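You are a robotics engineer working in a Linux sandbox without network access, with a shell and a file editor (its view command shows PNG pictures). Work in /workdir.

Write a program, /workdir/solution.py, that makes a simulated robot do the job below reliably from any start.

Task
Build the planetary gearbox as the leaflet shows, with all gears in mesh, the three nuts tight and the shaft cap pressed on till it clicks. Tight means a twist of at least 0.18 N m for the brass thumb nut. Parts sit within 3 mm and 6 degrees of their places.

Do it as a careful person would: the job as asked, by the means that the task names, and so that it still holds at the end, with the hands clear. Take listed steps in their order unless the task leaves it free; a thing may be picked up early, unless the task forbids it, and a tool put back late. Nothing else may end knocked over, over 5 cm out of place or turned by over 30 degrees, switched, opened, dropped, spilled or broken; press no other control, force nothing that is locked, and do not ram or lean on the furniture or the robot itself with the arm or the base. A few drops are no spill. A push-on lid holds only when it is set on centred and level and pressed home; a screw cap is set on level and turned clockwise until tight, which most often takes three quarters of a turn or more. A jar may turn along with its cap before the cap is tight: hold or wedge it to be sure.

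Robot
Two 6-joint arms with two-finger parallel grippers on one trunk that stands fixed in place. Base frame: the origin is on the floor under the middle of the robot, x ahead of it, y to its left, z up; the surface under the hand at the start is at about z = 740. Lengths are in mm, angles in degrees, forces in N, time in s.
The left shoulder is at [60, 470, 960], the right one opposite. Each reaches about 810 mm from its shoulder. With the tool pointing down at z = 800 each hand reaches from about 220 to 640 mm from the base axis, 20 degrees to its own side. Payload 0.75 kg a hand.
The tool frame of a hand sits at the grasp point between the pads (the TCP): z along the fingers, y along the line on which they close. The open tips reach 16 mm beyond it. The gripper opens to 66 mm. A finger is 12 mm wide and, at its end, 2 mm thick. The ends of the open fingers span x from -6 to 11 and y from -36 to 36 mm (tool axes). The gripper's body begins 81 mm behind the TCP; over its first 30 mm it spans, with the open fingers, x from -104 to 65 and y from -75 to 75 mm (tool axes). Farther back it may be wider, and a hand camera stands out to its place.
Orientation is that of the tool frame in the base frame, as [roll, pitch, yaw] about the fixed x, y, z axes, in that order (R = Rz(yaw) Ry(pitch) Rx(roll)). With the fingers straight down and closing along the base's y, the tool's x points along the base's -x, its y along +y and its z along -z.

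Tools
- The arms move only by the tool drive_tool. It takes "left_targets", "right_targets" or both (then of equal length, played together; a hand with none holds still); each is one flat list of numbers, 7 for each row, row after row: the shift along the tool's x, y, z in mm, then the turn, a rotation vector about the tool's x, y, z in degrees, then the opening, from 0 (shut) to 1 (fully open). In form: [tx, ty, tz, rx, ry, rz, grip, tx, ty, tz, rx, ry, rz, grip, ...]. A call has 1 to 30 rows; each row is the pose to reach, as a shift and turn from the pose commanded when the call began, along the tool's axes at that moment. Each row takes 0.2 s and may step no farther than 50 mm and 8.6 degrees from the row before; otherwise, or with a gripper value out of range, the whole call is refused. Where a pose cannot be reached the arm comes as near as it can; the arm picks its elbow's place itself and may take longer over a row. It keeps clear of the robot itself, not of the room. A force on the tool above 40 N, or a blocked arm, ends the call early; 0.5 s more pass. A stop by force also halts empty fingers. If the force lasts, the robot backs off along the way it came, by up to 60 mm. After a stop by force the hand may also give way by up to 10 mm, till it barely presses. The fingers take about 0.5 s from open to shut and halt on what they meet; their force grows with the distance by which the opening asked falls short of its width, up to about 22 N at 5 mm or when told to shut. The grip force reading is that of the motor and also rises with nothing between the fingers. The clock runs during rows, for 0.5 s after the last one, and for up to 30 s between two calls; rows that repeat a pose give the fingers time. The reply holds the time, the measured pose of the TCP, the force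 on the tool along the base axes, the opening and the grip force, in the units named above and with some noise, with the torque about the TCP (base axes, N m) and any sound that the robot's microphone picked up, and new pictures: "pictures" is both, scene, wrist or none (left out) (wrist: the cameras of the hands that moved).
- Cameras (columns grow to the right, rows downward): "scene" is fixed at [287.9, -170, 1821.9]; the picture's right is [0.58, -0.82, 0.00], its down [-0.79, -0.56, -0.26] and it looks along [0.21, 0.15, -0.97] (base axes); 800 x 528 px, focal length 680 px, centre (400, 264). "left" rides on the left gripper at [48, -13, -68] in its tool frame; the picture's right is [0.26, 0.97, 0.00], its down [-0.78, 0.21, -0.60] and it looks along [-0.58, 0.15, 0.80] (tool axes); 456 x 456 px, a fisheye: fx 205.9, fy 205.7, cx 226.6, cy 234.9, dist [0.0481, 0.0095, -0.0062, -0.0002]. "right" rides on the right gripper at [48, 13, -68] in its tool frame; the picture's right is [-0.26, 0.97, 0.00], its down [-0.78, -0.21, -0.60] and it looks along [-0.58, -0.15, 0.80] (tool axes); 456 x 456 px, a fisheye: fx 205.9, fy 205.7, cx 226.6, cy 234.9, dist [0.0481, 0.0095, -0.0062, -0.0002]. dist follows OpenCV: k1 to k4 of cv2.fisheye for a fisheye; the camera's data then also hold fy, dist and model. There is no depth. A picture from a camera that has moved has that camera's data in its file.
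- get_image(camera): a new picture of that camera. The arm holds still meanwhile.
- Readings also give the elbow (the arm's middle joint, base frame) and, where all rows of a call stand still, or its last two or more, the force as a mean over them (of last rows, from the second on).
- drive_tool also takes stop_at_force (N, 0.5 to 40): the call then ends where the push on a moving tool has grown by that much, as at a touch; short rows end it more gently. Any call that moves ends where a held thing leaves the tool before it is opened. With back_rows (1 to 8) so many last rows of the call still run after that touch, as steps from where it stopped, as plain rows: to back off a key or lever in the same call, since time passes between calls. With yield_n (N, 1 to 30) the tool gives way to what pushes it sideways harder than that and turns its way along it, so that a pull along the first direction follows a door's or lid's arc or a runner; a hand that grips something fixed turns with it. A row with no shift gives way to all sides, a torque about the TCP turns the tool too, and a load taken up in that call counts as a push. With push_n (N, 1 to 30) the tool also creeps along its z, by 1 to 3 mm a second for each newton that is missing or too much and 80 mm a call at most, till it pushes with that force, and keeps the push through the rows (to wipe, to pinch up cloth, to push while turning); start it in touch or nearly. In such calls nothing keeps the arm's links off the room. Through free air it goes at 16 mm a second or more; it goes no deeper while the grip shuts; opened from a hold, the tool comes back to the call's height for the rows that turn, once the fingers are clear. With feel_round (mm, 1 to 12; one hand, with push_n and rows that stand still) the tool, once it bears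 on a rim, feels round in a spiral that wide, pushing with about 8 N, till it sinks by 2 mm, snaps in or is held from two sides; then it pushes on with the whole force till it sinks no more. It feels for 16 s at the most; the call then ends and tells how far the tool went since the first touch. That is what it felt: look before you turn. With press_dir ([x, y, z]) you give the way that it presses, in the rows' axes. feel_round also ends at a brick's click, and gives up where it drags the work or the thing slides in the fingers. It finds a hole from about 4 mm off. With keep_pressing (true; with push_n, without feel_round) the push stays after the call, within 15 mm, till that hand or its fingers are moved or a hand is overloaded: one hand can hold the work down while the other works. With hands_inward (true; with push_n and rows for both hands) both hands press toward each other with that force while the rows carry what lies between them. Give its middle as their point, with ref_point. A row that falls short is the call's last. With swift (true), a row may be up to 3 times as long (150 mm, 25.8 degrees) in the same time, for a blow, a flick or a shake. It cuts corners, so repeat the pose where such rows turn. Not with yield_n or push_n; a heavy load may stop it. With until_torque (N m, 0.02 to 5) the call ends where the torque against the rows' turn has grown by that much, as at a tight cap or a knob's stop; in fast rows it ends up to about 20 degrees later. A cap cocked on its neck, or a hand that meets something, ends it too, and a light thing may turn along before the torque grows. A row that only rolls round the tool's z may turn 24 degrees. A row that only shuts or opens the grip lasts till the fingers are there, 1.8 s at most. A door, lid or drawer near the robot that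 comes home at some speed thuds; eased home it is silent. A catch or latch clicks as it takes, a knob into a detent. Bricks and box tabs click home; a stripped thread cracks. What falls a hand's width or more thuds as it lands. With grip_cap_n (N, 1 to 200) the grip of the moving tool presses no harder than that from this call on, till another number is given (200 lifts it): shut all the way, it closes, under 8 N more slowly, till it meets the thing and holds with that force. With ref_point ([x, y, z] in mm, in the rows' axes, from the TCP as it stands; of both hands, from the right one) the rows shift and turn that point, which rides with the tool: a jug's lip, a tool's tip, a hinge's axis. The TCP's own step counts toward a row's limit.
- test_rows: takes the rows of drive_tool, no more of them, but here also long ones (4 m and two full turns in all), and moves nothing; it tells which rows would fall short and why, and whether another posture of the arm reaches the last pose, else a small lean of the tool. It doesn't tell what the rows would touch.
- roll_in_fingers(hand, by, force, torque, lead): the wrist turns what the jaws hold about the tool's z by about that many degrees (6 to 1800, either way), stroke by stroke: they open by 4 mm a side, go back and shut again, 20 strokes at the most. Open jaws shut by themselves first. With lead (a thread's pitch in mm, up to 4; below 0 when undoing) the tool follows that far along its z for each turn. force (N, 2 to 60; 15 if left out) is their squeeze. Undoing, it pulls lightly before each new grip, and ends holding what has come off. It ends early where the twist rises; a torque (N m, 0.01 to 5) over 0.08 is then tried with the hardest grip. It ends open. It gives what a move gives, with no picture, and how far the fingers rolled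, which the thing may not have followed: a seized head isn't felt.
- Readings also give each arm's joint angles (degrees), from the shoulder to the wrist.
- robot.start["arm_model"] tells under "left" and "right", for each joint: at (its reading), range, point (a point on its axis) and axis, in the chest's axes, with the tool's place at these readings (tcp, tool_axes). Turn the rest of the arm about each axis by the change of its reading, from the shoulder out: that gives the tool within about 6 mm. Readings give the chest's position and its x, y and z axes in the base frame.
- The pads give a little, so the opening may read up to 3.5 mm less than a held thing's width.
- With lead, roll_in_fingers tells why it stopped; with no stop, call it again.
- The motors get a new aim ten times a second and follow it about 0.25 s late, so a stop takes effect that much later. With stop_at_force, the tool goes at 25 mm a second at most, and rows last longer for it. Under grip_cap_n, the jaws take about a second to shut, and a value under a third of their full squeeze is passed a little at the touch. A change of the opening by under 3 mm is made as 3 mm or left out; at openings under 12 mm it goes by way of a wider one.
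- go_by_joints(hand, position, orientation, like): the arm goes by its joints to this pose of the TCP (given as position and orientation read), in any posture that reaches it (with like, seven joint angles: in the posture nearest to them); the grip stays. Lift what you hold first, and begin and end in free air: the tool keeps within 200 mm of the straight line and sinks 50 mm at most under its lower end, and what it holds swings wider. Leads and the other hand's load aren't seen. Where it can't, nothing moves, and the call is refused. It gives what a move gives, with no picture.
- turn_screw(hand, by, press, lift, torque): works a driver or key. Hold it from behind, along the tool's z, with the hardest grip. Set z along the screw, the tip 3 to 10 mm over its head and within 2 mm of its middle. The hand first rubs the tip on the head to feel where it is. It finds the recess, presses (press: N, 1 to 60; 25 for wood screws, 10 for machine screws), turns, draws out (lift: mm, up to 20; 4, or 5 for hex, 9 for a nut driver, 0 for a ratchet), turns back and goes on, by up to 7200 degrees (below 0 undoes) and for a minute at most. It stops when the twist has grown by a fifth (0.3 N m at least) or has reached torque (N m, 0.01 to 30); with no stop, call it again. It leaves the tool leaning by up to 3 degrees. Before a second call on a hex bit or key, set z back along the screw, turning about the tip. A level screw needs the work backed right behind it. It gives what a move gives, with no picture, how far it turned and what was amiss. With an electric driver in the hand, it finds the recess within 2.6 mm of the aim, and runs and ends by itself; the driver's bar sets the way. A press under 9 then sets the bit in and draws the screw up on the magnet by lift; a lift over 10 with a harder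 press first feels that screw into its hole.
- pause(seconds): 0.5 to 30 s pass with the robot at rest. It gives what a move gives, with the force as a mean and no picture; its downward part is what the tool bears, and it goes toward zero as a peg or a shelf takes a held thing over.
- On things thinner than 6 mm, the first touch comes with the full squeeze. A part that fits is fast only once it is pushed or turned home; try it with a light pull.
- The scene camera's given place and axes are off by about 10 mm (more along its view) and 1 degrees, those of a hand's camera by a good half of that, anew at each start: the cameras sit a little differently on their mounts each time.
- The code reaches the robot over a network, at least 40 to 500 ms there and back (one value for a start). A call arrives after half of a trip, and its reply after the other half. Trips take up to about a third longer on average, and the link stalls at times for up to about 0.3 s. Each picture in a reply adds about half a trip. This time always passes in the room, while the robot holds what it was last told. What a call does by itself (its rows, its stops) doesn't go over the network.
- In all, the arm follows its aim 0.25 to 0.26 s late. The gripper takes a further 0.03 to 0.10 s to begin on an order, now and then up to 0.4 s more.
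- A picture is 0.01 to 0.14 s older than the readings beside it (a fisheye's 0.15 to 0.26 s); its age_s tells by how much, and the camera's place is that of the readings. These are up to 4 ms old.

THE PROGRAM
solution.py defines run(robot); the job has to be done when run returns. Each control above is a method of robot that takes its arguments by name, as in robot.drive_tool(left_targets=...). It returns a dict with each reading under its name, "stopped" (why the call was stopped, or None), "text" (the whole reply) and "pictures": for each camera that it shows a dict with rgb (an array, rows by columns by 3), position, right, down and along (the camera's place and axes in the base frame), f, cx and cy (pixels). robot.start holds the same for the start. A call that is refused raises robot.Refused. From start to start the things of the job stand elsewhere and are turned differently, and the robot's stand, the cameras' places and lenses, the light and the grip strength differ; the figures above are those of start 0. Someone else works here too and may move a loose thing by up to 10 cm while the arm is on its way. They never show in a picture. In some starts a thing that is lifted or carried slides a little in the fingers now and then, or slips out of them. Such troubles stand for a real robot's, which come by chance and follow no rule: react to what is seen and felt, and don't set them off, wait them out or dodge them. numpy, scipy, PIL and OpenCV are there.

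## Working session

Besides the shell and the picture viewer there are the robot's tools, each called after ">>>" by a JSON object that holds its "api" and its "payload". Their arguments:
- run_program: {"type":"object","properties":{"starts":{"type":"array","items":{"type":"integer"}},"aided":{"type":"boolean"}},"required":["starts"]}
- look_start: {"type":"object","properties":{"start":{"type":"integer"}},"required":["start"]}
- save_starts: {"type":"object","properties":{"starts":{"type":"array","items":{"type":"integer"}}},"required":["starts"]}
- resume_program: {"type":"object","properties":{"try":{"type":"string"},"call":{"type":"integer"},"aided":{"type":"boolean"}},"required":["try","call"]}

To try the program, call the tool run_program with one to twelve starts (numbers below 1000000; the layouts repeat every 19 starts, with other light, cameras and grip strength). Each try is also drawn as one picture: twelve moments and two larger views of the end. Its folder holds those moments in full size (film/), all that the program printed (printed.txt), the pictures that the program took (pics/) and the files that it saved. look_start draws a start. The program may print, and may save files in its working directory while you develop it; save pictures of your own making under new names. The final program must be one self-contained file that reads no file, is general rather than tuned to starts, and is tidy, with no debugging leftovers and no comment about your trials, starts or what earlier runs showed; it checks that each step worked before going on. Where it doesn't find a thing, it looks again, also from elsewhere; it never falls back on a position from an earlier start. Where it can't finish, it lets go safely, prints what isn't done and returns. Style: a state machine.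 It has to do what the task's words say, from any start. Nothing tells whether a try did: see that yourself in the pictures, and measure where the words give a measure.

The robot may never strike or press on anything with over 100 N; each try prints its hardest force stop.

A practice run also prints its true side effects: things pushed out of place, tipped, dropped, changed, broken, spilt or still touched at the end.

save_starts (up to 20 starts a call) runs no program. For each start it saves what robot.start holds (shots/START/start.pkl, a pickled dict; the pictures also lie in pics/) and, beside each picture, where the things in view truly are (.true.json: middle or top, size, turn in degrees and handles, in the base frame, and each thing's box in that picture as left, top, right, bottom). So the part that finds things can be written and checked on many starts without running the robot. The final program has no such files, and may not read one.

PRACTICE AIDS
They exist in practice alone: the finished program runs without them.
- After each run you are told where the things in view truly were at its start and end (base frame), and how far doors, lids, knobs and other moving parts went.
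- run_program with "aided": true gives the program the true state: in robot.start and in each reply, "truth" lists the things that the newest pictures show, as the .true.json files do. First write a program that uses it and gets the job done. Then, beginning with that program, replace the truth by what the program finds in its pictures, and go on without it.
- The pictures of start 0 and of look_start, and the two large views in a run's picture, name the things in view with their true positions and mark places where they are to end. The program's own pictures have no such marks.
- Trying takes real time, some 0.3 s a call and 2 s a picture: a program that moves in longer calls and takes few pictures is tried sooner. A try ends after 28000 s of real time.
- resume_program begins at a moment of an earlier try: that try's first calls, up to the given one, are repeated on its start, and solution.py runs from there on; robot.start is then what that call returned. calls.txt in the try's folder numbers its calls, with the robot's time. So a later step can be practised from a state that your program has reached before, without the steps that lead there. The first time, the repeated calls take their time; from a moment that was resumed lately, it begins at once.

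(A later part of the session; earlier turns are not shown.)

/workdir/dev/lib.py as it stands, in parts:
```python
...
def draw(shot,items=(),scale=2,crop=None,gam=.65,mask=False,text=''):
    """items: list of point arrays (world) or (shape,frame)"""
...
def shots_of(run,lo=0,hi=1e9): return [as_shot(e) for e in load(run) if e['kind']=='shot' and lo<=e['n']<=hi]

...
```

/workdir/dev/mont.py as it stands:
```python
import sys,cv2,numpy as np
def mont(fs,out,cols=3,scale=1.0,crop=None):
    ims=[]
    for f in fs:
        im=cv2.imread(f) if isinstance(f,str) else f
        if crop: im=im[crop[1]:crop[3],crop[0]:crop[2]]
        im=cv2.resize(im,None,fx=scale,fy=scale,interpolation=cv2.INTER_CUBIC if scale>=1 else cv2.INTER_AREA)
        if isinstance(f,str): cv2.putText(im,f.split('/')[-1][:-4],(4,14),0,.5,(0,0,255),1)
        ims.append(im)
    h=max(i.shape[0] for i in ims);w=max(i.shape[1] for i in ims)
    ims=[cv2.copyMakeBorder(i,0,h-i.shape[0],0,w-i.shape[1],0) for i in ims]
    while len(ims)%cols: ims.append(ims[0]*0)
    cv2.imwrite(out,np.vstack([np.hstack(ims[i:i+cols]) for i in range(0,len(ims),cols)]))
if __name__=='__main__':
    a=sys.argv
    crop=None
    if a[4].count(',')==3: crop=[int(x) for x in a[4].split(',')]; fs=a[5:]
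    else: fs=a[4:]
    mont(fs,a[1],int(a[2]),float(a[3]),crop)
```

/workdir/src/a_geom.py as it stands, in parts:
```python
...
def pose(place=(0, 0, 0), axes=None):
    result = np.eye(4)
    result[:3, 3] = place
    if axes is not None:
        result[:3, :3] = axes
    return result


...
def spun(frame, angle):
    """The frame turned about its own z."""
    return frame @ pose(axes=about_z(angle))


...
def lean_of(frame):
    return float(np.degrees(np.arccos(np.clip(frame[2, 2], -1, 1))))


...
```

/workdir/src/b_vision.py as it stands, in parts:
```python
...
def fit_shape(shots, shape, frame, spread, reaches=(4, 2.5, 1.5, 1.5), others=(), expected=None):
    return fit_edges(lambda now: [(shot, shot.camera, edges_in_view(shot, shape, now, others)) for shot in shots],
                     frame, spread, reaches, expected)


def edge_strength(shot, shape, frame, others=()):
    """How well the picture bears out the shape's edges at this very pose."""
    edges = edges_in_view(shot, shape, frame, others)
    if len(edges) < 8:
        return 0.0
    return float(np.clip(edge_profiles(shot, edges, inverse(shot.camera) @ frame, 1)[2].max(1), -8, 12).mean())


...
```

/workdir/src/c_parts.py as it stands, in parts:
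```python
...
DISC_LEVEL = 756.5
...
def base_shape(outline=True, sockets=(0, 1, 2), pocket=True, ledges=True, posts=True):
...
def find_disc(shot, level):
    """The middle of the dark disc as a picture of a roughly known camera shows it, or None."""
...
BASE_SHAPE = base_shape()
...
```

```bash
cd /workdir; cat src/d_arm.py src/e_plan.py
```

```text
# --------------------------------------------------------------------------------------
# One arm: its true geometry, its moves and its camera
# --------------------------------------------------------------------------------------
FULL_GAP = 66.0
PLAY = np.array([0.27, 0.75, 0.60, 0.13, 0.12, 0.26])
STILL = np.array([0.015, 0.03, 0.03, 0.08, 0.05, 0.15])
STIFFNESS = np.array([1.4, 4.3, 2.8, 0.45, 1.7, 0.15])
CROSSING_LEVEL, CROSSING_ROOM = 28.0, 13.0
NO_LOAD = np.zeros((0, 3))
NO_DRUMS = np.zeros((0, 4))


class Trouble(Exception):
    """A move was stopped, or something is not as the step needs it."""


@functools.lru_cache(None)
def gripper_points(gap):
    """Points on the fingers, then on the underside of the gripper's body, in the tool frame."""
    sections = np.array([(-2, 8, 0, 2, 16), (-22, 18, 5, 25, -36), (-27, 28, 6, 31, -50), (-34, 28, 8, 30, -72)], float)
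    depths = np.r_[16:-36:-3.5, -36:-73:-6]
    points = []
    for low, high, inner, outer, z in zip(*(np.interp(-depths, -sections[:, 4], column) for column in sections.T)):
        for x, y in ((low, inner), (low, (inner + outer) / 2), (low, outer), ((low + high) / 2, outer), (high, inner), (high, outer)):
            points += [(x, y + gap / 2, z), (x, -y - gap / 2, z)]
    body = [(x, y, z) for x, z in ((-104, -96), (-92, -90), (-78, -84), (-60, -81), (-45, -81), (-96, -112), (-86, -128))
            for y in (-22, -11, 0, 11, 22)]
    body += [(x, y, -81) for x in (-30, 10) for y in range(-75, 76, 10)] + [(65, y, -81) for y in (-30, -15, 0, 15, 30)]
    return np.array(points, float), np.array(body, float)


def clearance(points, drums):
    """How near the points come to drums (x, y, top, radius) that stand on the table."""
    low, high = points.min(0), points.max(0)
    near = (drums[:, 2] > low[2] - 40) & (np.maximum(low[:2] - drums[:, :2], drums[:, :2] - high[:2]).max(1) < drums[:, 3] + 40)
    if not near.any():
        return 40.0
    drums = drums[near]
    aside = np.hypot(points[:, :1] - drums[:, 0], points[:, 1:2] - drums[:, 1]) - drums[:, 3]
    above = points[:, 2:] - drums[:, 2]
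    return float(np.where((aside > 0) & (above > 0), np.hypot(aside, above), np.maximum(aside, above)).min())


def camera_pose(picture):
    axes = np.array([picture["right"], picture["down"], picture["along"]]).T
    return pose(picture["position"], Rotation.from_matrix(axes).as_matrix())


def row_count(first, second):
    """How many rows it takes from one set of joint angles to another."""
    step = twist_between(forward(first), forward(second))
    return max(length(step[:3]) / 8.0, length(step[3:]) / 47.0, abs(second - first).max() / 14.0)


def ahead_of(tool):
    """The level direction in which the fingers point."""
    return unit(tool[:3, 2] * (1, 1, 0))


class Hand:
    """Poses are true ones in the frame of the work; joints are as they are read.

    A joint lags behind its aim by its play. slack is the reading less the aim.
    """

    def __init__(self, robot, side):
        self.robot, self.side = robot, side
        self.sign = 1 if side == "left" else -1
        self.given_shoulder = pose((60.0, 470.0 * self.sign, 960.0))
        self.shoulder, self.offsets = self.given_shoulder, np.zeros(6)
        self.slack, self.opening = np.zeros(6), FULL_GAP
        self.reply = self.joints = self.partner = self.fingers = None
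        self.read(robot.start)
        picture = robot.start["pictures"][side]
        self.lens = Lens(picture)
        self.given_mount = self.mount = inverse(self.tool) @ camera_pose(picture)
        self.sightings, self.heard = [], ""

    def read(self, reply):
        self.reply = reply
        axes = Rotation.from_euler("xyz", reply[self.side + "_orientation"], degrees=True).as_matrix()
        self.joints = backward(inverse(self.given_shoulder) @ pose(reply[self.side + "_position"], axes))

    @property
    def aim(self):
        return self.joints - self.slack

    @property
    def tool(self):
        return self.tool_at(self.joints)

    @property
    def gap(self):
        return self.reply[self.side + "_finger_gap"]

    @property
    def lift(self):
        """The upward force on the tool."""
        return self.reply[self.side + "_force"][2]

    @property
    def twist(self):
        """The torque on the tool about the upright."""
        return self.reply[self.side + "_ft_torque"][2]

    def tool_at(self, joints):
        return self.shoulder @ forward(joints + self.offsets)

    def joints_for(self, tool):
        joints = backward(inverse(self.shoulder) @ tool) - self.offsets
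        joints[..., 5] = wrap(joints[..., 5])
        return joints

    def strain(self, tools):
        """How ill these poses of the tool suit the arm; infinite where it cannot take them."""
        joints = self.joints_for(tools)
        room = joint_room(joints)
        strain = (np.maximum(45 - joints[..., 2], 0) / 14) ** 2 + (np.maximum(28 - joints[..., 4], 0) / 8) ** 2
        strain += (np.maximum(12 - room, 0) / 4.5) ** 2 + (np.maximum(abs(joints[..., 3]) - 50, 0) / 30) ** 2
        strain += (np.maximum(125 - abs(joints[..., 5]), 0) / 60) ** 2
        return np.where(room > 1.5, strain, np.inf)

    def bearing_to(self, place):
        """The heading from the shoulder to a place."""
        return heading(np.asarray(place)[:2] - self.shoulder[:2, 3])

    def from_robot(self, place):
        """A place of the robot's base frame in the frame of the work."""
        return apply(self.shoulder @ inverse(self.given_shoulder), place)

    def within_reach(self, tool, bend=24.0, dip=70.0):
        """The pose, drawn toward the shoulder till the elbow is bent and the upper arm clear of its stop."""
        inward = -toward(self.bearing_to(tool[:3, 3]))
        for _ in range(150):
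            joints = self.joints_for(tool)
            if joints[1] < dip and joints[2] > bend:
                break
            tool = shifted(tool, 3 * inward)
        return tool

    def view_pose(self, place, height, swing=20.0, lean=35.0):
        """A pose above the place with the camera looking down on it, or as near as the arm gets."""
        axes = tool_axes(self.bearing_to(place) - self.sign * swing, lean)
        return self.within_reach(pose((place[0], place[1], height), axes), 28, 63)

    def park_pose(self):
        place = self.from_robot((390, 450 * self.sign, 1020))
        return self.view_pose(place, place[2], lean=25)

    # ----- pictures and calibration

    def shot(self, reply=None):
        picture = (reply or self.robot.get_image(camera=self.side))["pictures"][self.side]
        joints = backward(inverse(self.given_shoulder) @ camera_pose(picture) @ inverse(self.given_mount))
        return self.locate(Shot(picture["rgb"], self.lens, joints, self.gap))

    def locate(self, shot):
        shot.locate(self.tool_at(shot.joints) @ self.mount, self.mount)
        return shot

    def learn(self, shot, fit):
        """Refit shoulder, joint offsets and camera mount to all sightings of the base; return the worst miss."""
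        spread = np.linalg.inv(fit.information + 1e-4 * np.eye(6)) + np.diag(np.square([0.1] * 3 + [0.4] * 3))
        self.sightings.append((shot.joints, inverse(shot.camera) @ fit.frame, np.linalg.cholesky(np.linalg.inv(spread)).T))
        finger_weight = np.linalg.cholesky(self.fingers.information + np.diag([2.0] * 3 + [0.01] * 3)).T

        def model(change):
            return (nudged(self.shoulder, change[:6]), self.offsets + np.r_[0, change[6:11]],
                    nudged(self.mount, change[11:]))

        def misses(change):
            shoulder, offsets, mount = model(change)
            seen = [weight @ own_twist(shoulder @ forward(joints + offsets) @ mount @ base, np.eye(4))
                    for joints, base, weight in self.sightings]
            return np.concatenate([miss / np.sqrt(1 + length(miss) / 6) for miss in seen]
                                  + [shoulder[2, :2] / 0.005, [(shoulder[2, 3] + DISC_LEVEL - 960) / 12], offsets / 2.5,
                                     finger_weight @ twist_between(np.eye(4), self.fingers.frame @ inverse(mount))])
        for _ in range(3):
            now = misses(np.zeros(17))
            slopes = np.array([(misses(0.01 * step) - now) / 0.01 for step in np.eye(17)]).T
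            self.shoulder, self.offsets, self.mount = model(-np.linalg.solve(slopes.T @ slopes + 1e-4 * np.eye(17),
                                                                             slopes.T @ now))
        return max(length((self.tool_at(joints) @ self.mount @ base)[:2, 3]) for joints, base, _ in self.sightings)

    # ----- moves

    def send(self, aims, look=False, **options):
        """Drive through these aims of the joints. With look, return a picture from the last one."""
        steps = [self.aim]
        for aim in list(aims) + [aims[-1]] * 2 * look:
            count = row_count(steps[-1], aim) / (3 if options.get("swift") else 1)
            steps += list(np.linspace(steps[-1], aim, int(count) + 2)[1:])
        for first in range(0, len(steps) - 1, 30):
            start, chunk = inverse(forward(steps[first])), steps[first + 1:first + 31]
            moves = [start @ forward(aim) for aim in chunk]
            rows = [float(value) for move in moves for value in (*move[:3, 3], *turn_of(move), self.opening / FULL_GAP)]
            if look and first + 31 >= len(steps):
                options["pictures"] = "wrist"
            reply = self.robot.drive_tool(**{self.side + "_targets": rows}, **options)
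            for hand, aim in ((self, chunk[-1]), (self.partner, self.partner.aim)):
                hand.read(reply)
                hand.slack = np.zeros(6) if reply["stopped"] else wrap(hand.joints - aim)
            self.heard += " ".join(line for line in reply["text"].split("\n") if line.startswith("heard"))
            if reply["stopped"]:
                raise Trouble(reply["stopped"].split(";")[0])
        return self.shot(self.reply) if look else None

    def move(self, *tools, pace=25.0, look=False):
        """Go through these poses of the tool in free air, with the play of the joints taken up beforehand."""
        path = [self.joints] + [np.clip(self.joints_for(tool), JOINT_LOW, JOINT_HIGH) for tool in tools]
        aims, lead = [], -self.slack
        for here, goal in zip(path, path[1:]):
            lead = np.where(abs(goal - here) > STILL, np.sign(goal - here) * PLAY, lead)
            count = max(row_count(here, goal) * 1.1, length(forward(goal)[:3, 3] - forward(here)[:3, 3]) / pace)
            aims += list(np.linspace(here, goal, int(count) + 2)[1:] + lead)
        shot = self.send(aims, look)
        moved = self.joints - path[0]
        nearby = np.where(abs(moved) > 0.6 * PLAY, -np.sign(moved) * PLAY, self.slack)
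        self.slack = np.clip(np.where(abs(np.diff(path, axis=0)).sum(0) > 1.5, -lead, nearby), -PLAY, PLAY)
        return shot

    def travel(self, goal, drums, load=NO_LOAD, look=False):
        """Rise till the gripper and its load clear all drums, cross over and come down to the goal."""
        points = np.vstack([*gripper_points(round(self.opening)), load])

        def free(tool, slack=0.0):
            placed = apply(tool, points)
            return placed[:, 2].min() > CROSSING_LEVEL - slack and clearance(placed, drums) > CROSSING_ROOM - slack

        def lifted(tool, rise):
            return self.within_reach(raised(tool, rise), 19, 72) if rise else tool
        tools = self.tool, goal
        rises = [next((rise for rise in range(0, 200, 6) if free(lifted(tool, rise))), 200) for tool in tools]
        for _ in range(40):
            ends = np.clip(self.joints_for(np.array([lifted(*end) for end in zip(tools, rises)])), JOINT_LOW, JOINT_HIGH)
            if all(free(self.tool_at(joints), 3) for joints in np.linspace(*ends, 2 * int(row_count(*ends)) + 3)):
                break
            rises[int(tools[1][2, 3] + rises[1] < tools[0][2, 3] + rises[0])] += 12
        up, down = ([lifted(tool, rise * share) for share in (0, 1 / 3, 2 / 3, 1)] if rise else [tool]
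                    for tool, rise in zip(tools, rises))
        self.move(*up[1:], *down[::-1], pace=40)
        return self.shot() if look else None

    def steered(self, point, shift, roll=0.0):
        """An aim that shifts a point of the tool: down by the arm, sideways by the wrist, which has little play."""
        axes = self.tool[:3, :3]
        sway = np.radians(np.cross(axes.T, axes @ (point + (0, 0, WRIST_TO_TCP))))
        tilt = np.linalg.solve(sway[:2, :2].T, shift[:2] - roll * sway[2, :2])
        spin = np.r_[tilt, roll]
        aim = forward(self.aim) @ pose(-WRIST_TO_TCP * UP) @ pose(axes=turn(spin)) @ pose(WRIST_TO_TCP * UP)
        return backward(raised(aim, shift[2] - spin @ sway[:, 2]))

    def glide(self, point, shift, roll=0.0):
        """One small step of a point of the tool."""
        self.send([self.steered(point, shift, roll)])

    def jiggle(self, point, shift, radius, roll, phase):
        """Such a step, with a small circle round its end and a roll to and fro."""
        self.send([self.steered(point, shift + radius * toward(phase + angle), roll * np.sin(np.radians(angle)))
                   for angle in np.arange(60.0, 361.0, 60.0)] + [self.steered(point, shift)])

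    def settle(self, point, spot, touch=False):
        """Let a point of the tool down to the spot, or with touch till it bears; return how far above the spot it is."""
        owed = 0.0
        for _ in range(16):
            miss = spot - apply(self.tool, point)
            if (owed > 3 if touch else miss[2] > -0.8 or owed > 9) or miss[2] > 6:
                break
            down = float(np.clip(-0.55 * miss[2], 1.5, 5.0))
            self.glide(point, np.r_[0.6 * miss[:2] * (owed < 2), -down])
            above = (apply(self.tool, point) - spot)[2]
            owed = max(0.0, owed + down + miss[2] + above) if above < 2.5 or not touch else 0.0
        return (apply(self.tool, point) - spot)[2]

    def press(self, point, force):
        """Bear straight down with a point of the tool that is in touch."""
        levers = np.degrees(jacobian(self.joints + self.offsets, point)[5]) / 1000
        lead = -force * levers / STIFFNESS
        goal = self.joints + lead + np.sign(lead) * PLAY * (abs(lead) > 0.2)
        self.send([(self.aim + goal) / 2, goal, goal])

    def relax(self):
        """Stop pressing."""
        self.send([self.joints - self.slack / 2, self.joints])

    def grip(self, opening, look=False):
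        self.opening = float(np.clip(opening, 0, FULL_GAP))
        return self.send([self.aim], look)


# --------------------------------------------------------------------------------------
# Choosing the hand and the hold with which a part is taken and set down
# --------------------------------------------------------------------------------------
LEANS = (22, 28, 33, 37, 41, 44, 47, 50)
TAKING_ROOM, LEAVING_ROOM = 14.0, 7.0


class Carry:
    """A way to carry a part: the hand, its hold, the tool in the part's frame and where the part is to go."""

    def __init__(self, hand, hold, tool, goal, cost):
        self.hand, self.hold, self.tool, self.goal, self.cost = hand, hold, tool, goal, cost


def crowding(tool, gap, drums, floor):
    """What it costs that the gripper comes this near to the drums and the floor."""
    fingers, body = (apply(tool, points) for points in gripper_points(round(gap)))
    drums = drums[np.linalg.norm(drums[:, :2] - tool[:2, 3], axis=1) < 200 + drums[:, 3]]
    room = min(fingers[:, 2].min() - floor + 5, body[:, 2].min() - BOARD - 2)
    if len(drums):
        room = min(room, clearance(fingers, drums), clearance(fingers + 10 * UP, drums) - 3, clearance(body, drums) - 4)
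    return np.inf if room < 1.0 else 8.0 / room


def lowest_point(kind, frame):
    return frame[2, 3] - kind.depth * frame[2, 2] - kind.radius * np.sin(np.radians(lean_of(frame)))


def ways_to_take(hand, kind, frame, drums):
    """(cost, hold, tool in the part's frame) for all ways in which this hand can take a part, the best first."""
    ways, floor = [], min(BOARD, lowest_point(kind, frame))
    drums = np.vstack([drums, placed_bulk(kind.shape, frame)])
    for lean in LEANS:
        tools = np.array([hold.tool(lean) for hold in kind.holds])
        costs = hand.strain(frame @ tools) + ((lean - 36) / 12) ** 2
        sides = np.sign(hand.joints_for(frame @ tools)[:, 5])
        kept = {}
        for index in np.argsort(costs)[:np.isfinite(costs).sum()]:
            hold, tool = kind.holds[index], frame @ tools[index]
            group = sides[index], round(hold.azimuth % kind.period if kind.period else 0), hold.width
            if len(kept.get(group, ())) < 1 or kept[group][0] > costs[index] + hold.cost + 0.6:
                cost = costs[index] + hold.cost + crowding(tool, hold.width + TAKING_ROOM, drums, floor) + awkward_view(tool)
                if cost < kept.get(group, (np.inf,))[0]:
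                    kept[group] = cost, hold, tools[index]
        ways += kept.values()
    return sorted(ways, key=lambda way: way[0])


def awkward_view(tool):
    """What it costs that the camera is not above the fingers."""
    return (max(0.0, 0.25 - tool[2, 0]) * 4) ** 2


def way_to_leave(hand, hold, tool, goals, drums, side, limit=np.inf):
    """The cost and the goal at which a part in this hold is best let go."""
    tools = goals @ tool
    costs = hand.strain(tools) + 2.5 * (np.sign(hand.joints_for(tools)[:, 5]) != side)
    best = limit, None
    for index in np.argsort(costs):
        if costs[index] + 0.3 >= best[0]:
            break
        cost = costs[index] + crowding(tools[index], hold.width + LEAVING_ROOM, drums, TABLE)
        if cost < best[0]:
            best = cost, goals[index]
    return best


def plan_carry(hands, kind, frame, goals, drums, limit=np.inf):
    """The best way to bring a part from its frame to one of the goals, or None."""
    best = None
    for hand in hands:
        for cost, hold, tool in ways_to_take(hand, kind, frame, drums):
            if cost >= limit:
                break
            rest, goal = way_to_leave(hand, hold, tool, goals, drums, np.sign(hand.joints_for(frame @ tool)[5]), limit - cost)
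            if goal is not None:
                best, limit = Carry(hand, hold, tool, goal, cost + rest), cost + rest
    return best


def turned_goals(frame, period):
    """All poses in which a part that looks the same after this turn fills the frame."""
    return np.array([spun(frame, angle) for angle in np.arange(0.0, 359.0, period or 4.0)])
```

```bash
cd /workdir; cat dev/harness.py dev/lib.py dev/y1.py dev/show.py build.py nt.sh; for s in 15 17; do cat runs/044_start$s/notes.txt; ls runs/044_start$s runs/044_start$s/pics; done
```

```text
# ---------------- development harness ----------------
import pickle, os, time, traceback
np.set_printoptions(precision=2, suppress=True, linewidth=200)
LOG = []
NOTES = []


def note(*a):
    NOTES.append('%4d ' % Spy.calls + ' '.join(str(np.round(x, 2)) if isinstance(x, (float, np.ndarray, np.floating)) else str(x) for x in a))


class Spy:
    calls = 0
    truth = None

    def __init__(self, robot):
        self.robot = robot
        self.start = robot.start
        self.Refused = robot.Refused
        Spy.truth = robot.start.get('truth')

    def __getattr__(self, name):
        if name.startswith('__'):
        def call(**k):
            r = getattr(self.robot, name)(**k)
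            Spy.calls += 1
            if r.get('truth'):
                Spy.truth = r['truth']
            LOG.append(dict(kind='call', n=Spy.calls, name=name, k=k, r={a: b for a, b in r.items() if a != 'pictures'}))
            return r
        return call


_shot = Hand.shot


def _logged(self, reply=None):
    s = _shot(self, reply)
    s.n = Spy.calls
    LOG.append(dict(kind='shot', n=Spy.calls, side=self.side, jpg=cv2.imencode('.png', s.rgb.astype(np.uint8))[1], joints=s.joints, gap=s.gap,
                    camera=s.camera, mount=s.mount, truth=Spy.truth, marks=[], shot=s))
    s.marks = LOG[-1]['marks']
    return s


Hand.shot = _logged


def checkpoint(name, state):
    hands = [h for h in (state.values() if isinstance(state, dict) else vars(state).values()) if isinstance(h, Hand)]
    for h in (state.get('hands', []) if isinstance(state, dict) else getattr(state, 'hands', [])):
        hands.append(h)

    class P(pickle.Pickler):
        def persistent_id(self, o):
            if isinstance(o, Spy):
                return 'robot'
            if isinstance(o, Lens):
                return 'lens'
            if isinstance(o, Kind):
                return 'class ' + [k for k, v in globals().items() if v is o][0]
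            if isinstance(o, type) and o.__name__ in globals() and globals()[o.__name__] is o and o.__module__ == __name__:
                return 'class ' + o.__name__
    with open(f'cp_{name}.pkl', 'wb') as f:
        P(f).dump((Spy.calls, state))
    note('checkpoint', name)


def restore(path, robot):
    lens = Lens(pickle.load(open('/workdir/shots/0/start.pkl', 'rb'))['pictures']['left'])

    class U(pickle.Unpickler):
        def persistent_load(self, i):
            return robot if i == 'robot' else lens if i == 'lens' else globals()[i[6:]]
    Spy.calls, state = U(open(path, 'rb')).load()
    return state


def truths(name):
    th = Spy.truth['things'] if isinstance(Spy.truth, dict) else Spy.truth
    return [t for t in th if name in t['name']]


def run(robot):
    t0 = time.time()
    try:
        main(Spy(robot))
    except Exception:
        NOTES.append(traceback.format_exc())
        print(traceback.format_exc()[-600:])
    for e in LOG:
        if e['kind'] == 'shot':
            e['marks'] = [apply(m[1], edges_in_view(e['shot'], *m)[:, :3]) if isinstance(m, tuple) else m for m in e['marks']]
            del e['shot']
    pickle.dump(LOG, open('log.pkl', 'wb'))
    open('notes.txt', 'w').write('\n'.join(NOTES) + '\n')
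    print('calls', Spy.calls, 'real', round(time.time() - t0), 'cpu', round(time.process_time()))
import sys,pickle,time,glob,os
sys.path.insert(0,'/workdir/dev')
for f in sorted(glob.glob('/workdir/src/[a-y]_*.py')): exec(compile(open(f).read(),f,'exec'))
from mont import mont
np.set_printoptions(precision=2,suppress=True,linewidth=200)
def rpy(o): return Rotation.from_euler('xyz',o,degrees=True).as_matrix()
def campose(p): return pose(p['position'],Rotation.from_matrix(np.array([p[k] for k in ('right','down','along')]).T).as_matrix())
SHO={'left':np.array([60,470,960.]),'right':np.array([60,-470,960.])}
def old_shots(run,side):
    L=pickle.load(open(run+'/log.pkl','rb'))
    E=[e for e in L if e['kind']=='pic' and e['side']==side and e['cam']==side]
    C=[inverse(pose(e['r'][side+'_position'],rpy(e['r'][side+'_orientation'])))@campose(e['pic']) for e in E]
    M=pose(np.mean([c[:3,3] for c in C],0),Rotation.from_matrix([c[:3,:3] for c in C]).mean().as_matrix())
    lens=Lens(E[0]['pic']); S=[]
    for e in E:
        s=Shot(e['pic']['rgb'],lens,backward(shifted(campose(e['pic'])@inverse(M),-SHO[side])),e['r'][side+'_finger_gap']); s.read=campose(e['pic'])@inverse(M); s.e=e; S.append(s)
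    return S,M
def draw(shot,items=(),scale=2,crop=None,gam=.65,mask=False,text=''):
    """items: list of point arrays (world) or (shape,frame)"""
    im=(255*(np.clip(shot.rgb[...,::-1],0,255)/255)**gam).astype(np.uint8)
    if mask: im[(shot.free>0)&(shot.free<1.5)]=(255,0,255)
    x0,y0,x1,y1=(0,0,456,456)
    if crop is not None:
        c=shot.pixels(np.array(crop[0],float)).round().astype(int); h=crop[1]; c=np.clip(c,h,456-h); x0,y0,x1,y1=c[0]-h,c[1]-h,c[0]+h,c[1]+h
    im=cv2.resize(im[y0:y1,x0:x1],None,fx=scale,fy=scale,interpolation=cv2.INTER_CUBIC)
    cols=[(0,0,255),(0,255,0),(255,0,255),(0,255,255),(255,255,0)]
    for k,it in enumerate(items):
        P=apply(it[1],edges_in_view(shot,*it)[:,:3]) if isinstance(it,tuple) else np.atleast_2d(it)
        for u in shot.pixels(P):
            p=((u-(x0,y0)+.5)*scale-.5); cv2.circle(im,(int(p[0]*8),int(p[1]*8)),7,cols[k%5],-1,cv2.LINE_AA,3)
    cv2.putText(im,str(text),(4,14),0,.5,(0,255,255),1)
    return im
_lens=[]
def load(run):
    if not os.path.isdir(run): run=glob.glob(f'/workdir/runs/{run}')[0] if '_start' in run else glob.glob('/workdir/runs/%03d_start%s'%(int(run.split(':')[0]),run.split(':')[1]))[0]
    L=pickle.load(open(run+'/log.pkl','rb'))
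    if not _lens: _lens.append(Lens(pickle.load(open('/workdir/shots/0/start.pkl','rb'))['pictures']['left']))
    return L
def as_shot(e):
    s=Shot(cv2.imdecode(e['jpg'],1),_lens[0],e['joints'],e['gap']); s.locate(e['camera'],e['mount']); s.n=e['n']; s.e=e; s.side=e['side']; s.marks=[]; return s
def shots_of(run,lo=0,hi=1e9): return [as_shot(e) for e in load(run) if e['kind']=='shot' and lo<=e['n']<=hi]

def ortho(shot,frame,reach,step,gam=.8,shape=None):
    G=level_grid(np.zeros(3),reach,step); px=shot.pixels(apply(frame,G)).astype(np.float32)
    im=(255*(np.clip(cv2.remap(shot.rgb,px,None,cv2.INTER_CUBIC),0,255)[...,::-1]/255)**gam).astype(np.uint8).copy()
    if shape is not None:
        P=edges_in_view(shot,shape,frame)[:,:3]; e=apply(inverse(frame),shot.eye); P=e+(P-e)*(e[2]/(e[2]-P[:,2:]))
        for p in (P[:,:2]+reach)/step: cv2.circle(im,(int(p[0]*8),int(p[1]*8)),8,(0,0,0) if im[int(np.clip(p[1],0,len(im)-1)),int(np.clip(p[0],0,len(im)-1)),2]>200 else (0,0,255),-1,cv2.LINE_AA,3)
    return im[::-1].copy()
def groups(build):
    ids=[]; old=Shape.add
    def add(self,places,*a,**k):
        ids.extend([sys._getframe(1).f_code.co_name[0]+str(round(float(np.linalg.norm(places-places.mean(0),axis=1).mean()),1))+'@%d'%np.hypot(*places.mean(0)[:2])]*len(places)); return old(self,places,*a,**k)
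    Shape.add=add; sh=build(); Shape.add=old; return sh,ids
def residuals(shots,build,frames):
    sh,ids=groups(build); out={}
    for s,F in zip(shots,frames):
        eye=apply(inverse(F),s.eye); P=sh.points.copy(); P[:,2]-=(((eye-P[:,:3])*P[:,6:9]).sum(1)>0)*P[:,9]
        ok=s.sees(apply(F,P[:,:3]),3.5)&~hidden_by(sh.solids,eye,P[:,:3]); rows,m,w=edge_equations(s,P[ok],inverse(s.camera)@F,3)
        mm=m/np.maximum((rows[:,3:]*P[ok,6:9]).sum(1),.1)
        for i,a,b in zip(np.array(ids)[ok],mm,w):
            if b>.2: out.setdefault(str(i),[]).append(a)
    return {k:'%.2f/%.2f'%(np.median(v),np.median(abs(v-np.median(v)))) for k,v in out.items()}
SURVEY_SPOTS = ((370, 110), (530, 120), (560, 390), (390, 380))
def main(robot):
    hands = [Hand(robot, 'left'), Hand(robot, 'right')]
    hands[0].partner, hands[1].partner = hands[1], hands[0]
    for hand in hands:
        hand.move(hand.park_pose(), pace=45)
    for hand in hands:
        calibrate(hand, 0)
        for x, y in SURVEY_SPOTS:
            shot = hand.travel(hand.view_pose(hand.from_robot((x, hand.sign * y, 740)), 130), placed_bulk(BASE_SHAPE, np.eye(4)), look=True)
            LOG[-1]['tag'] = 'survey'
        hand.move(hand.park_pose(), pace=45)
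    r = robot.get_image(camera='scene')
    LOG.append(dict(kind='scene', pic=r['pictures']['scene'], truth=r.get('truth')))
    checkpoint('cal', dict(hands=hands))
# show.py run:start cols scale crop(0=full) n1 n2 n3-n4 ...
from lib import *
a=sys.argv; L=[e for e in load(a[1]) if e['kind']=='shot']; ims=[]
for t in a[5:]:
    lo,hi=(map(int,t.split('-')) if '-' in t else (int(t),int(t)))
    for e in L:
        if lo<=e['n']<=hi:
            s=as_shot(e); h=int(a[4])
            ims.append(draw(s,[] if os.environ.get('RAW') else e['marks'],float(a[3]),(apply(s.tool,[3,0,10.]),h) if h else None,text=e['n']))
mont(ims,'/workdir/v/a.png',int(a[2]),1)
import sys,glob,re
# build.py            -> final solution.py (dev lines stripped)
# build.py dev [f...] -> with the logging harness and the given scripts (main(robot) overrides the state machine)
src=''.join(open(f).read() for f in sorted(glob.glob('/workdir/src/[a-z]_*.py')))
if len(sys.argv)>1:
    src+=open('/workdir/dev/harness.py').read()+''.join('\n'+open(f).read() for f in sys.argv[2:])
else: src=re.sub(r'.*# dev\n','',src)
compile(src,'solution.py','exec'); open('/workdir/solution.py','w').write(src); print(len(src.split('\n')),'lines')
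#!/bin/bash
# nt.sh RUN START [width]
grep -v -e ' base ' -e seated -e 'in hand' -e ' near ' -e ' level ' /workdir/runs/$(printf %03d $1)_start$2/notes.txt | cut -c1-${3:-300}
   5 left mount [-0.01  0.15 -0.17  2.52 -4.32 -8.07] 0.93 []
Traceback (most recent call last):
  File "solution.py", line 1211, in run
    main(Spy(robot))
    ~~~~^^^^^^^^^^^^
  File "solution.py", line 1230, in main
    calibrate(hand, 0)
    ~~~~~~~~~^^^^^^^^^
  File "solution.py", line 1102, in calibrate
    raise Trouble(f"the {hand.side} camera does not see the base and its own fingers")
<run_path>.Trouble: the left camera does not see the base and its own fingers

runs/044_start15:
calls.txt
film
film.png
log.pkl
notes.txt
pics
printed.txt
solution.py

runs/044_start15/pics:
000_left.json
000_left.png
000_right.json
000_right.png
000_scene.json
000_scene.png
004_left.json
004_left.png
006_left.json
006_left.png
007_left.json
007_left.png
   5 left mount [ -0.76   0.05  -0.5  -10.11   7.14   6.72] 0.93 []
Traceback (most recent call last):
  File "solution.py", line 1211, in run
    main(Spy(robot))
    ~~~~^^^^^^^^^^^^
  File "solution.py", line 1230, in main
    calibrate(hand, 0)
    ~~~~~~~~~^^^^^^^^^
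  File "solution.py", line 1102, in calibrate
    raise Trouble(f"the {hand.side} camera does not see the base and its own fingers")
<run_path>.Trouble: the left camera does not see the base and its own fingers

runs/044_start17:
calls.txt
film
film.png
log.pkl
notes.txt
pics
printed.txt
solution.py

runs/044_start17/pics:
000_left.json
000_left.png
000_right.json
000_right.png
000_scene.json
000_scene.png
004_left.json
004_left.png
006_left.json
006_left.png
007_left.json
007_left.png
```

```bash
cd /workdir; cat old/x0.py; cat old/x1.py
```

```text
def park_pose(hand):
    place = hand.shoulder[:3, 3] + hand.shoulder[:3, :3] @ (330, -hand.sign * 20, 60)
    return pose(place, tool_axes(hand.bearing_to(place) - hand.sign * 20, 25))


def calibrate(robot):
    hands = [Hand(robot, 'left'), Hand(robot, 'right')]
    for hand in hands:
        hand.move(park_pose(hand), pace=45)
    work = None
    for hand in hands:
        shots = []
        for gap in (66, 33, 10):
            hand.opening = gap
            shots.append(hand.move(hand.view_pose((470, hand.sign * (60 + 2.5 * gap)), 960), pace=45, look=True))
        hand.fingers = fit_mount(shots, hand.given_mount)
        hand.mount = hand.fingers.frame
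        fit, shot = max(((find_base(hand.locate(s), DISC_LEVEL), s) for s in shots), key=lambda p: p[0].count if p[0] else 0)
        note(hand.side, 'mount', twist_between(hand.given_mount, hand.mount), hand.fingers.share, 'base', fit.frame[:3, 3], heading(fit.frame[:, 0]), fit.share)
        work = pose(np.r_[fit.frame[:2, 3], DISC_LEVEL], about_z(heading(fit.frame[:, 0])))
        hand.shoulder = inverse(work) @ hand.shoulder
        hand.locate(shot)
        fit.frame = inverse(work) @ fit.frame
        hand.learn(shot, fit)
        hand.opening = 66
        for back, height, swing, lean in ((40, 130, 20, 40), (150, 110, 15, 50), (30, 110, 55, 45), (110, 190, 60, 20), (60, 90, 15, 30), (0, 75, 25, 42)):
            place = -back * toward(hand.bearing_to((0, 0)) - hand.sign * swing)
            shot = hand.move(hand.view_pose(place, height, swing, lean), pace=45, look=True)
            fit = fit_shape([shot], base_shape(), np.eye(4), (3, 3, 3, 15, 15, 15), (14, 10, 7, 4, 2.5, 1.5, 1.5))
            if fit.share < .6:
                note('weak', fit.share)
                fit = find_base(shot, 0.0)
            if fit is None or fit.share < .45:
                note('no fit', fit and fit.share)
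                continue
            hand.learn(shot, fit)
            note(twist_between(np.eye(4), fit.frame), fit.share, fit.count, 'q', hand.joints.round())
        note('offsets', hand.offsets, 'shoulder', twist_between(np.eye(4), hand.shoulder), 'mount', twist_between(hand.fingers.frame, hand.mount))
        for joints, base, weight in hand.sightings:
            note('   res', twist_between(np.eye(4), hand.tool_at(joints) @ hand.mount @ base))
        hand.move(raised(hand.tool, 80), park_pose(hand), pace=45)
    return hands


G = np.array([3., 0, 9])


def at(point, azimuth, lean):
    R = tool_axes(azimuth, lean)
    return pose(np.asarray(point) - R @ G, R)


def err(hand, goal):
    return (hand.tool[:3, 3] - goal[:3, 3]).round(1)


def status(hand, t=''):
    r = hand.reply
    note(t, 'G', apply(hand.tool, CORNER).round(1), 'F', np.array(r[hand.side + '_force']), 'gap', hand.gap, (r['stopped'] or '')[28:75],
         [l for l in r['text'].split('\n') if not l.startswith(('left', 'right', 'chest', 't:', 'stopped'))])


def descend(hand, goal, heights=(20, 8, 3, 0)):
    for h in heights:
        hand.move(raised(goal, h), pace=12)
    if length(err(hand, goal)) > 1.5: note('descended', err(hand, goal))


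def true_of(hand, name, near):
    hand.shot()
    t = min(truths(name.split()[0] if name!='ring gear' else name), key=lambda t: length(np.array(t['centre']) - O - near), default=None)
    note('TRUE', t and '%s %s tilt %s yaw %s' % (t['name'], top_of(t), t['tilt'], t['yaw']))
    return t


O = np.array([525, 10, 756.5])


def at_corner(point, azimuth, lean, back=1.0):
    R = tool_axes(azimuth, lean)
    return pose(np.asarray(point) + back * toward(azimuth) - R @ CORNER, R)


def top_of(t):
    return np.r_[t['centre'][:2], t['foot_top_z'][1]] - O


def pick(hand, top, bite, width, swing=20, lean=40, azimuth=None):
    goal = at_corner(top - bite * UP, hand.bearing_to(top) - hand.sign * swing if azimuth is None else azimuth, lean)
    hand.opening = min(66, width + 14)
    hand.move(pose(np.r_[hand.tool[:2, 3], max(120, hand.tool[2, 3])], hand.tool[:3, :3]), pose(np.r_[goal[:2, 3], 120], goal[:3, :3]), raised(goal, 50), pace=40, look=True)
    hand.move(raised(goal, 25), look=True)
    descend(hand, goal, (12, 4, 0))
    hand.grip(0, look=True)
    held = inverse(hand.tool) @ pose(np.r_[top[:2], top[2]])
    status(hand, 'gripped')
    hand.move(raised(hand.tool, 20), pose(np.r_[hand.tool[:2, 3], 125], hand.tool[:3, :3]), look=True)
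    return inverse(goal) @ pose(top) if abs(hand.gap - width) < 4 else None, held


def see_base(hand, base, shot=None, **k):
    shot = shot or hand.shot()
    f = fit_shape([shot], base_shape(**k), base, (.3, .3, 2, 3, 3, 2), (6, 4, 2.5, 1.5, 1.5))
    note('base', twist_between(np.eye(4), f.frame), f.share, f.count)
    return f.frame


def hover(hand, held, top, swing=20, lean=40, gap=3, azimuth=None):
    azimuth = hand.bearing_to(top) - hand.sign * swing if azimuth is None else azimuth
    R = tool_axes(azimuth, lean)
    goal = pose(top - R @ held[:3, 3], R)
    descend(hand, raised(goal, gap), (30, 12, 4, 0))
    return goal


def push(hand, n, feel=None, **k):
    down = [float(v) for v in -hand.tool[2, :3]]
    t = hand.reply['t']
    hand.send([hand.joints - hand.slack], hold=k.pop('hold', 1), push_n=n, press_dir=down, **(dict(feel_round=feel) if feel else {}), **k)
    hand.slack = np.zeros(6)
    status(hand, f'push {n} {feel} {hand.reply["t"] - t:.1f}s')


def release(hand, width):
    hand.grip(min(66, width + 10), look=True)
    hand.move(raised(hand.tool, 20), raised(hand.tool, 60), look=True)
def seen_level(kind, frame):
    return frame


class Job:
    def __init__(self, hands):
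        self.hands, self.base, self.parts, self.holders = hands, np.eye(4), [], np.zeros((0, 4))

    def drums(self, but=None):
        return np.vstack([placed_bulk(BASE_SHAPE, self.base), self.holders]
                         + [placed_bulk(p.kind.shape, p.frame) for p in self.parts if p is not but])

    def solids(self, but=None):
        return [d for p in self.parts if p is not but for d in placed_solids(p.kind.shape, p.frame)]

    def seated(self, kind):
        return [p for p in self.parts if p.kind is kind and p.seat is not None]

    def anchor(self, shot, reaches=(6, 4, 2.5, 1.5, 1.5)):
        early = not self.seated(PLANET)
        shape = base_shape(sockets=[k for k in range(3) if k not in [p.seat for p in self.seated(DOWEL)]], pocket=not self.seated(SUN),
                           ledges=not self.seated(RING))
        others = self.solids()
        if self.seated(COVER):
            shape = base_shape(True, (), False, False, False)
            cover = COVER.shape.points.copy()
            for k in (0, 3, 6):
                cover[:, k:k + 3] = cover[:, k:k + 3] @ about_z(60).T
            cover[:, 2] += 43.3
            shape.points = np.vstack([shape.points, cover])
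            self.seated(COVER)[0].frame = self.base @ pose(43 * UP, about_z(60))
            others = self.solids()
        f = fit_shape([shot], shape, self.base, (.3, .3, 2, 3, 3, 2), reaches, others)
        shot.marks.append((shape, f.frame, others))
        note('base', twist_between(np.eye(4), f.frame), f.share, f.count)
        if f.share > .4:
            move = f.frame @ inverse(self.base)
            for p in self.parts:
                if p.seat is not None:
                    p.frame = move @ p.frame
            self.base = f.frame

    def refit(self, shots, part, spread, reaches=(4, 2.5, 1.5, 1.5), frame=None, tag=''):
        f = fit_shape(shots, part.kind.shape, part.frame if frame is None else frame, spread, reaches,
                      self.solids(part) + placed_solids(BASE_SHAPE, self.base))
        for s in shots:
            s.marks.append((part.kind.shape, f.frame))
        note(tag, part.kind.name, f.frame[:3, 3], 'tilt', turn_of(f.frame @ inverse(levelled(f.frame)))[:2], 'yaw %.1f' % yaw_of(f.frame), '%.2f' % f.share, f.count)
        return f

    def inspect(self, hand, part, tool):
        hand.opening = 66
        back = -unit(tool[:3, 2] * (1, 1, 0))
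        up = 14 + max(b[2] for b in part.kind.shape.bulk) + part.frame[2, 3] - apply(tool, CORNER)[2] + part.kind.radius * np.sin(np.radians(lean_of(part.frame)))
        first = hand.travel(shifted(tool, (up + 25) * UP + 55 * back), self.safe(), look=True)
        second = hand.move(raised(tool, up + 8), look=True)
        kind = part.kind
        best = max(((edge_strength(second, kind.shape, F), k, F) for k, F in enumerate(
            spun(shifted(part.frame, (x, y, 0)), a) for x in (-4, -2, 0, 2, 4) for y in (-4, -2, 0, 2, 4)
            for a in (np.arange(0, kind.period, kind.period / 6) if 0 < kind.period < 60 else (0,)))))[2]
        tilt = 0.01 if kind is DOWEL else 5
        f = fit_shape([second], kind.shape, best, (tilt, tilt, 5, 4, 4, 1.5), (4, 3, 2, 1.5))
        f = self.refit([first, second], part, (tilt, tilt, 5, 4, 4, 3), (4, 3, 2, 1.5), f.frame, 'inspect')
        if lean_of(f.frame) < 4 and kind is not RING:
            f = self.refit([first, second], part, (.01, .01, 5, 4, 4, 3), (2, 1.5), levelled(f.frame), 'level')
        part.frame = f.frame

    def use(self, hand):
        for other in self.hands:
            if other is not hand and length(other.tool[:3, 3] - park_pose(other)[:3, 3]) > 40:
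                other.travel(park_pose(other), self.safe())

    def safe(self):
        return max(self.drums()[:, 2]) + 22

    def fetch(self, part, goals):
        t = time.process_time()
        carry = plan_carry(self.hands, part.kind, part.frame, goals, self.drums(part))
        hand = carry.hand
        self.use(hand)
        self.inspect(hand, part, part.frame @ carry.tool)
        carry = plan_carry([hand], part.kind, part.frame, goals, self.drums(part))
        goal = part.frame @ carry.tool
        note('carry', hand.side, carry.cost, 'lean', 180 - lean_of(carry.tool), 'az', heading(goal[:, 2]), heading((carry.goal @ carry.tool)[:, 2]),
             hand.joints_for(goal).round(), hand.joints_for(carry.goal @ carry.tool).round(), 'cpu', time.process_time() - t)
        hand.opening = min(66, carry.hold.width + TAKING_ROOM)
        up = hand.tool[2, 3] - goal[2, 3]
        if length(twist_between(goal, hand.tool)[:3]) > 25:
            hand.travel(raised(goal, up), self.safe())
        else:
            hand.move(raised(goal, up))
        shot = hand.move(raised(goal, 12), pace=12, look=True)
        part.frame = self.refit([shot], part, (.01, .01, 2, 2, 2, .3), tag='near').frame
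        goal = part.frame @ carry.tool
        for _ in range(9):
            miss = apply(goal, CORNER) - apply(hand.tool, CORNER)
            if miss[2] > -0.8:
                break
            hand.glide(np.r_[0.6 * miss[:2], min(-1.2, max(0.6 * miss[2], -5))], CORNER)
        note('at grasp', miss, _)
        held = inverse(hand.tool) @ part.frame
        hand.grip(0, look=True)
        status(hand, 'gripped')
        shift = twist_between(pose(CORNER) , inverse(hand.tool) @ part.frame @ carry.tool @ pose(CORNER))
        held = inverse(hand.tool) @ part.frame
        held[1, 3] -= apply(held, carry.hold.point)[1]
        hand.move(raised(hand.tool, 8), raised(hand.tool, 25), pace=8)
        shot = hand.move(raised(hand.tool, 20), look=True)
        carry.held = held
        self.see_held(shot, part, carry)
        return carry

    def see_held(self, shot, part, carry):
        tilt = 0.01 if part.kind is DOWEL else 4
        f = self.refit([shot], part, (tilt, tilt, 4, 2, 2, .1 if part.kind is DOWEL else 1), frame=shot.tool @ carry.held, tag='held')
        if f.share > .4:
            carry.held = inverse(shot.tool) @ f.frame
            part.frame = f.frame
        note('   in hand', twist_between(np.eye(4), carry.tool @ carry.held))

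    def lower(self, part, carry, goal, rim, free, aim=(0, 0, 0), waits=5, roll=2.5, patience=5):
        hand, kind = carry.hand, part.kind
        foot = apply(carry.held, -kind.depth * UP)
        target = apply(goal, -kind.depth * UP) + aim
        owed, stalls, log, lowest = 0, 0, [], 99
        for count in range(60):
            miss = target - apply(hand.tool, foot)
            rise, off = -miss[2], length(miss[:2])
            if rise < lowest - 1:
                lowest, stalls = rise, 0
            near = rise < rim + 1.2
            log.append('%.1f(%.1f %.1f)' % (rise, *miss[:2]))
            if rise <= free or owed > 14 or stalls >= patience or hand.reply['stopped']:
                break
            if rise > rim + 2.8:
                down = min(4, max(1.3, (rise - rim - 2) / 2))
                hand.glide(np.r_[.5 * miss[:2], -down], foot)
            elif rise > rim + .3 and off > .5 and waits:
                down, waits = 0, waits - 1
                hand.glide(np.r_[.5 * miss[:2], 0], foot, .6 * (-1) ** waits)
            elif owed < 2.8 or not near:
                down = 1.6 if rise > rim - 2 else min(2.6, max(1.3, rise - free + .4))
                hand.glide(np.r_[.5 * (off > .5) * miss[:2], -down], foot)
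            else:
                down, stalls = (0.8 if stalls else -1), stalls + 1
                hand.jiggle(np.r_[.8 * miss[:2], -down], foot, 0.8 + 0.35 * stalls, roll)
                log.append('J')
                down = max(down, 0)
            sunk = rise + (target - apply(hand.tool, foot))[2]
            owed = max(0, owed + down - sunk)
            if not near and rise - sunk < rim + 1.2:
                owed = min(owed, 1)
        part.frame = hand.tool @ carry.held
        note('lowered to %.1f' % rise, 'steps', count, 'owed %.1f' % owed, ' '.join(log), twist_between(part.frame, goal)[:3])
        return rise

    def bring(self, part, carry, target, rim):
        """target() gives the seat's frame; hover over it"""
        hand = carry.hand
        def goal():
            seat = target()
            return min(turned_goals(seat, part.kind.period), key=lambda g: length(turn_of(g[:3, :3].T @ carry.goal[:3, :3])))
        tool = goal() @ inverse(carry.held)
        top = placed_bulk(BASE_SHAPE, self.base)[:, 2].max() if not self.seated(SUN) else 66
        up = max(rim + 22, top + 8 - (goal()[2, 3] - part.kind.depth))
        shot = hand.travel(shifted(tool, up * UP - min(28, part.kind.radius + 12) * unit(tool[:3, 2] * (1, 1, 0))), top + 8, look=True)
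        self.see_held(shot, part, carry)
        self.anchor(shot, (10, 7, 4, 2.5, 1.5, 1.5))
        self.see_seated([shot])
        hand.move(*(raised(goal() @ inverse(carry.held), h) for h in (up, (up + rim + 18) / 2, rim + 18)), pace=12)
        shot = hand.move(raised(goal() @ inverse(carry.held), rim + 7), pace=10, look=True)
        self.see_held(shot, part, carry)
        self.anchor(shot)
        return goal()

    def see_seated(self, shots):
        for p in self.parts:
            if p.seat is not None and p.kind in (DOWEL, SUN, PLANET) and not self.seated(COVER):
                f = max((fit_shape(shots, p.kind.shape, spun(p.frame, a), (.01, .01, 4, 1.5, 1.5, .01), (4, 2.5, 1.5, 1.5), self.solids(p) + placed_solids(BASE_SHAPE, self.base))
                         for a in ((0, -6, 6, 10) if p.kind.period else (0,))), key=lambda f: f.count)
                note('seated', p.kind.name, p.seat, twist_between(p.frame, f.frame), f.share, f.count)
                if f.share > .4 and f.count > 15:
                    p.frame = f.frame
                for s in shots:
                    s.marks.append((p.kind.shape, p.frame))

    def let_go(self, part, carry):
        hand = carry.hand
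        hand.grip(carry.hold.width + LEAVING_ROOM, look=True)
        hand.move(raised(hand.tool, 10), raised(hand.tool, 25), pace=10)
        hand.opening = 66
        shots = []
        for shift in (20 * UP, 5 * UP - 55 * unit(hand.tool[:3, 2] * (1, 1, 0))):
            shot = hand.move(shifted(hand.tool, shift), look=True)
            old = self.base
            self.anchor(shot)
            for s in shots:
                s.locate(self.base @ inverse(old) @ s.camera, s.mount)
            shots.append(shot)
        return shots


def truth_parts(job, start):
    import json, glob
    kinds = {'dowel': DOWEL, 'bearing': BEARING, 'sun': SUN, 'planet': PLANET, 'ring': RING, 'cover': COVER, 'nut': NUT, 'crank': CRANK}
    for t in json.load(open('/workdir/dev/parts%d.json' % start)):
        job.parts.append(Part(globals()[t[0]], pose(np.array(t[1]) - O, turn(t[3] if len(t) > 3 else (0, 0, 0)) @ about_z(t[2]))))
    job.holders = np.array([(*p.place[:2], min(p.place[2] - p.kind.depth + 8, 10), 8) for p in job.parts if p.kind in (DOWEL, BEARING, SUN)])


def nearest(job, kind):
    return min((p for p in job.parts if p.kind is kind and p.seat is None), key=lambda p: length(p.place))


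def do(job, kind, seat, target, rim, free, part=None):
    part = part or nearest(job, kind)
    note('=====', kind.name, seat)
    carry = job.fetch(part, turned_goals(raised(target(), free), kind.period))
    job.holders = job.holders[np.linalg.norm(job.holders[:, :2] - part.place[:2], axis=1) > -1]
    goal = job.bring(part, carry, target, rim)
    job.carry = carry
    checkpoint(f'{kind.name[:4]}{seat}_hover', job)
    finish(job, part, carry, seat, goal, rim, free)


def finish(job, part, carry, seat, goal, rim, free):
    kind = part.kind
    for attempt in range(4):
        rise = job.lower(part, carry, goal, rim, free)
        shot = carry.hand.shot()
        job.see_held(shot, part, carry)
        job.anchor(shot)
        true_of(carry.hand, kind.name, goal[:3, 3])
        if rise < free + 1.5:
            break
        hop(job, carry, goal, rim)
    part.seat, part.frame = seat, goal
    shots = job.let_go(part, carry)
    part.frame = job.refit(shots, part, (.01, .01, 4, 1, 1, 2) if kind is DOWEL else (2, 2, 4, 1, 1, 2), tag='result').frame
    true_of(carry.hand, kind.name, goal[:3, 3])
    checkpoint(f'{kind.name[:4]}{seat}', job)


def over(job, kind, seat, z):
    p = [p for p in job.seated(kind) if p.seat == seat][0]
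    top = apply(inverse(job.base), p.place)
    return job.base @ pose((top[0], top[1], z))


def hop(job, carry, goal, rim):
    hand = carry.hand
    hand.move(raised(hand.tool, 6), pace=8)
    hand.move(raised(goal @ inverse(carry.held), rim + 18), pace=10)
    return hand.move(raised(goal @ inverse(carry.held), rim + 7), pace=10, look=True)
```

```bash
cd /workdir/dev; cat > t.py <<'E'
from lib import *
ims=[]
for st in (15,17):
    for s in shots_of(f'44:{st}'):
        m=find_disc(s,DISC_LEVEL)
        txt=str(None if m is None else m.round())
        it=[]
        if m is not None:
            disc = fit_shape([s], base_shape(True, (), False, False, False), pose(m), (4, 4, 0.01, 30, 30, 30),(10, 8, 5, 3, 2))
            details = base_shape(outline=False)
            angles = np.arange(-60, 60, 2.0)
            sc=[edge_strength(s, details, spun(disc.frame, angle)) for angle in angles]
            best = angles[np.argmax(sc)]
            fit = fit_shape([s], base_shape(), spun(disc.frame, best), (4, 4, 4, 30, 30, 30), (3, 2.5, 2, 1.5, 1.5))
            print(st,s.n,txt,disc.share,disc.count,best,max(sc),fit.share,fit.count,fit.frame[:3,3],lean_of(fit.frame))
            it=[(BASE_SHAPE,fit.frame)]
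        else: print(st,s.n,'none')
        ims.append(draw(s,it,1,text=txt))
mont(ims,'/workdir/v/a.png',3,1)
E
python3 t.py
```

```text
15 3 [516.  21. 756.] 0.7414965986394558 109 -6.0 6.113970678242862 0.39080459770114945 204 [519.85  14.11 746.83] 4.353535996036026
15 4 [518.  18. 756.] 0.7548387096774194 117 -6.0 6.5871273935160755 0.4217557251908397 221 [520.52  15.31 745.16] 6.7689714379015475
15 5 [518.  16. 756.] 0.7727272727272727 85 0.0 7.573872922812977 0.6813417190775681 325 [517.4   10.27 744.16] 2.2207910699289233
17 3 [547.  21. 791.] 0.722972972972973 107 -2.0 7.175498364806761 0.43570057581573896 227 [549.71  15.87 786.14] 3.954035757331889
17 4 [542.  13. 791.] 0.7225806451612903 112 -4.0 7.2883607257828515 0.43761996161228406 228 [545.43  11.55 781.81] 7.39907782181758
17 5 [538.   8. 791.] 0.792 99 2.0 8.916951177347121 0.7560483870967742 375 [539.67   2.47 779.83] 1.9051224594723013
```

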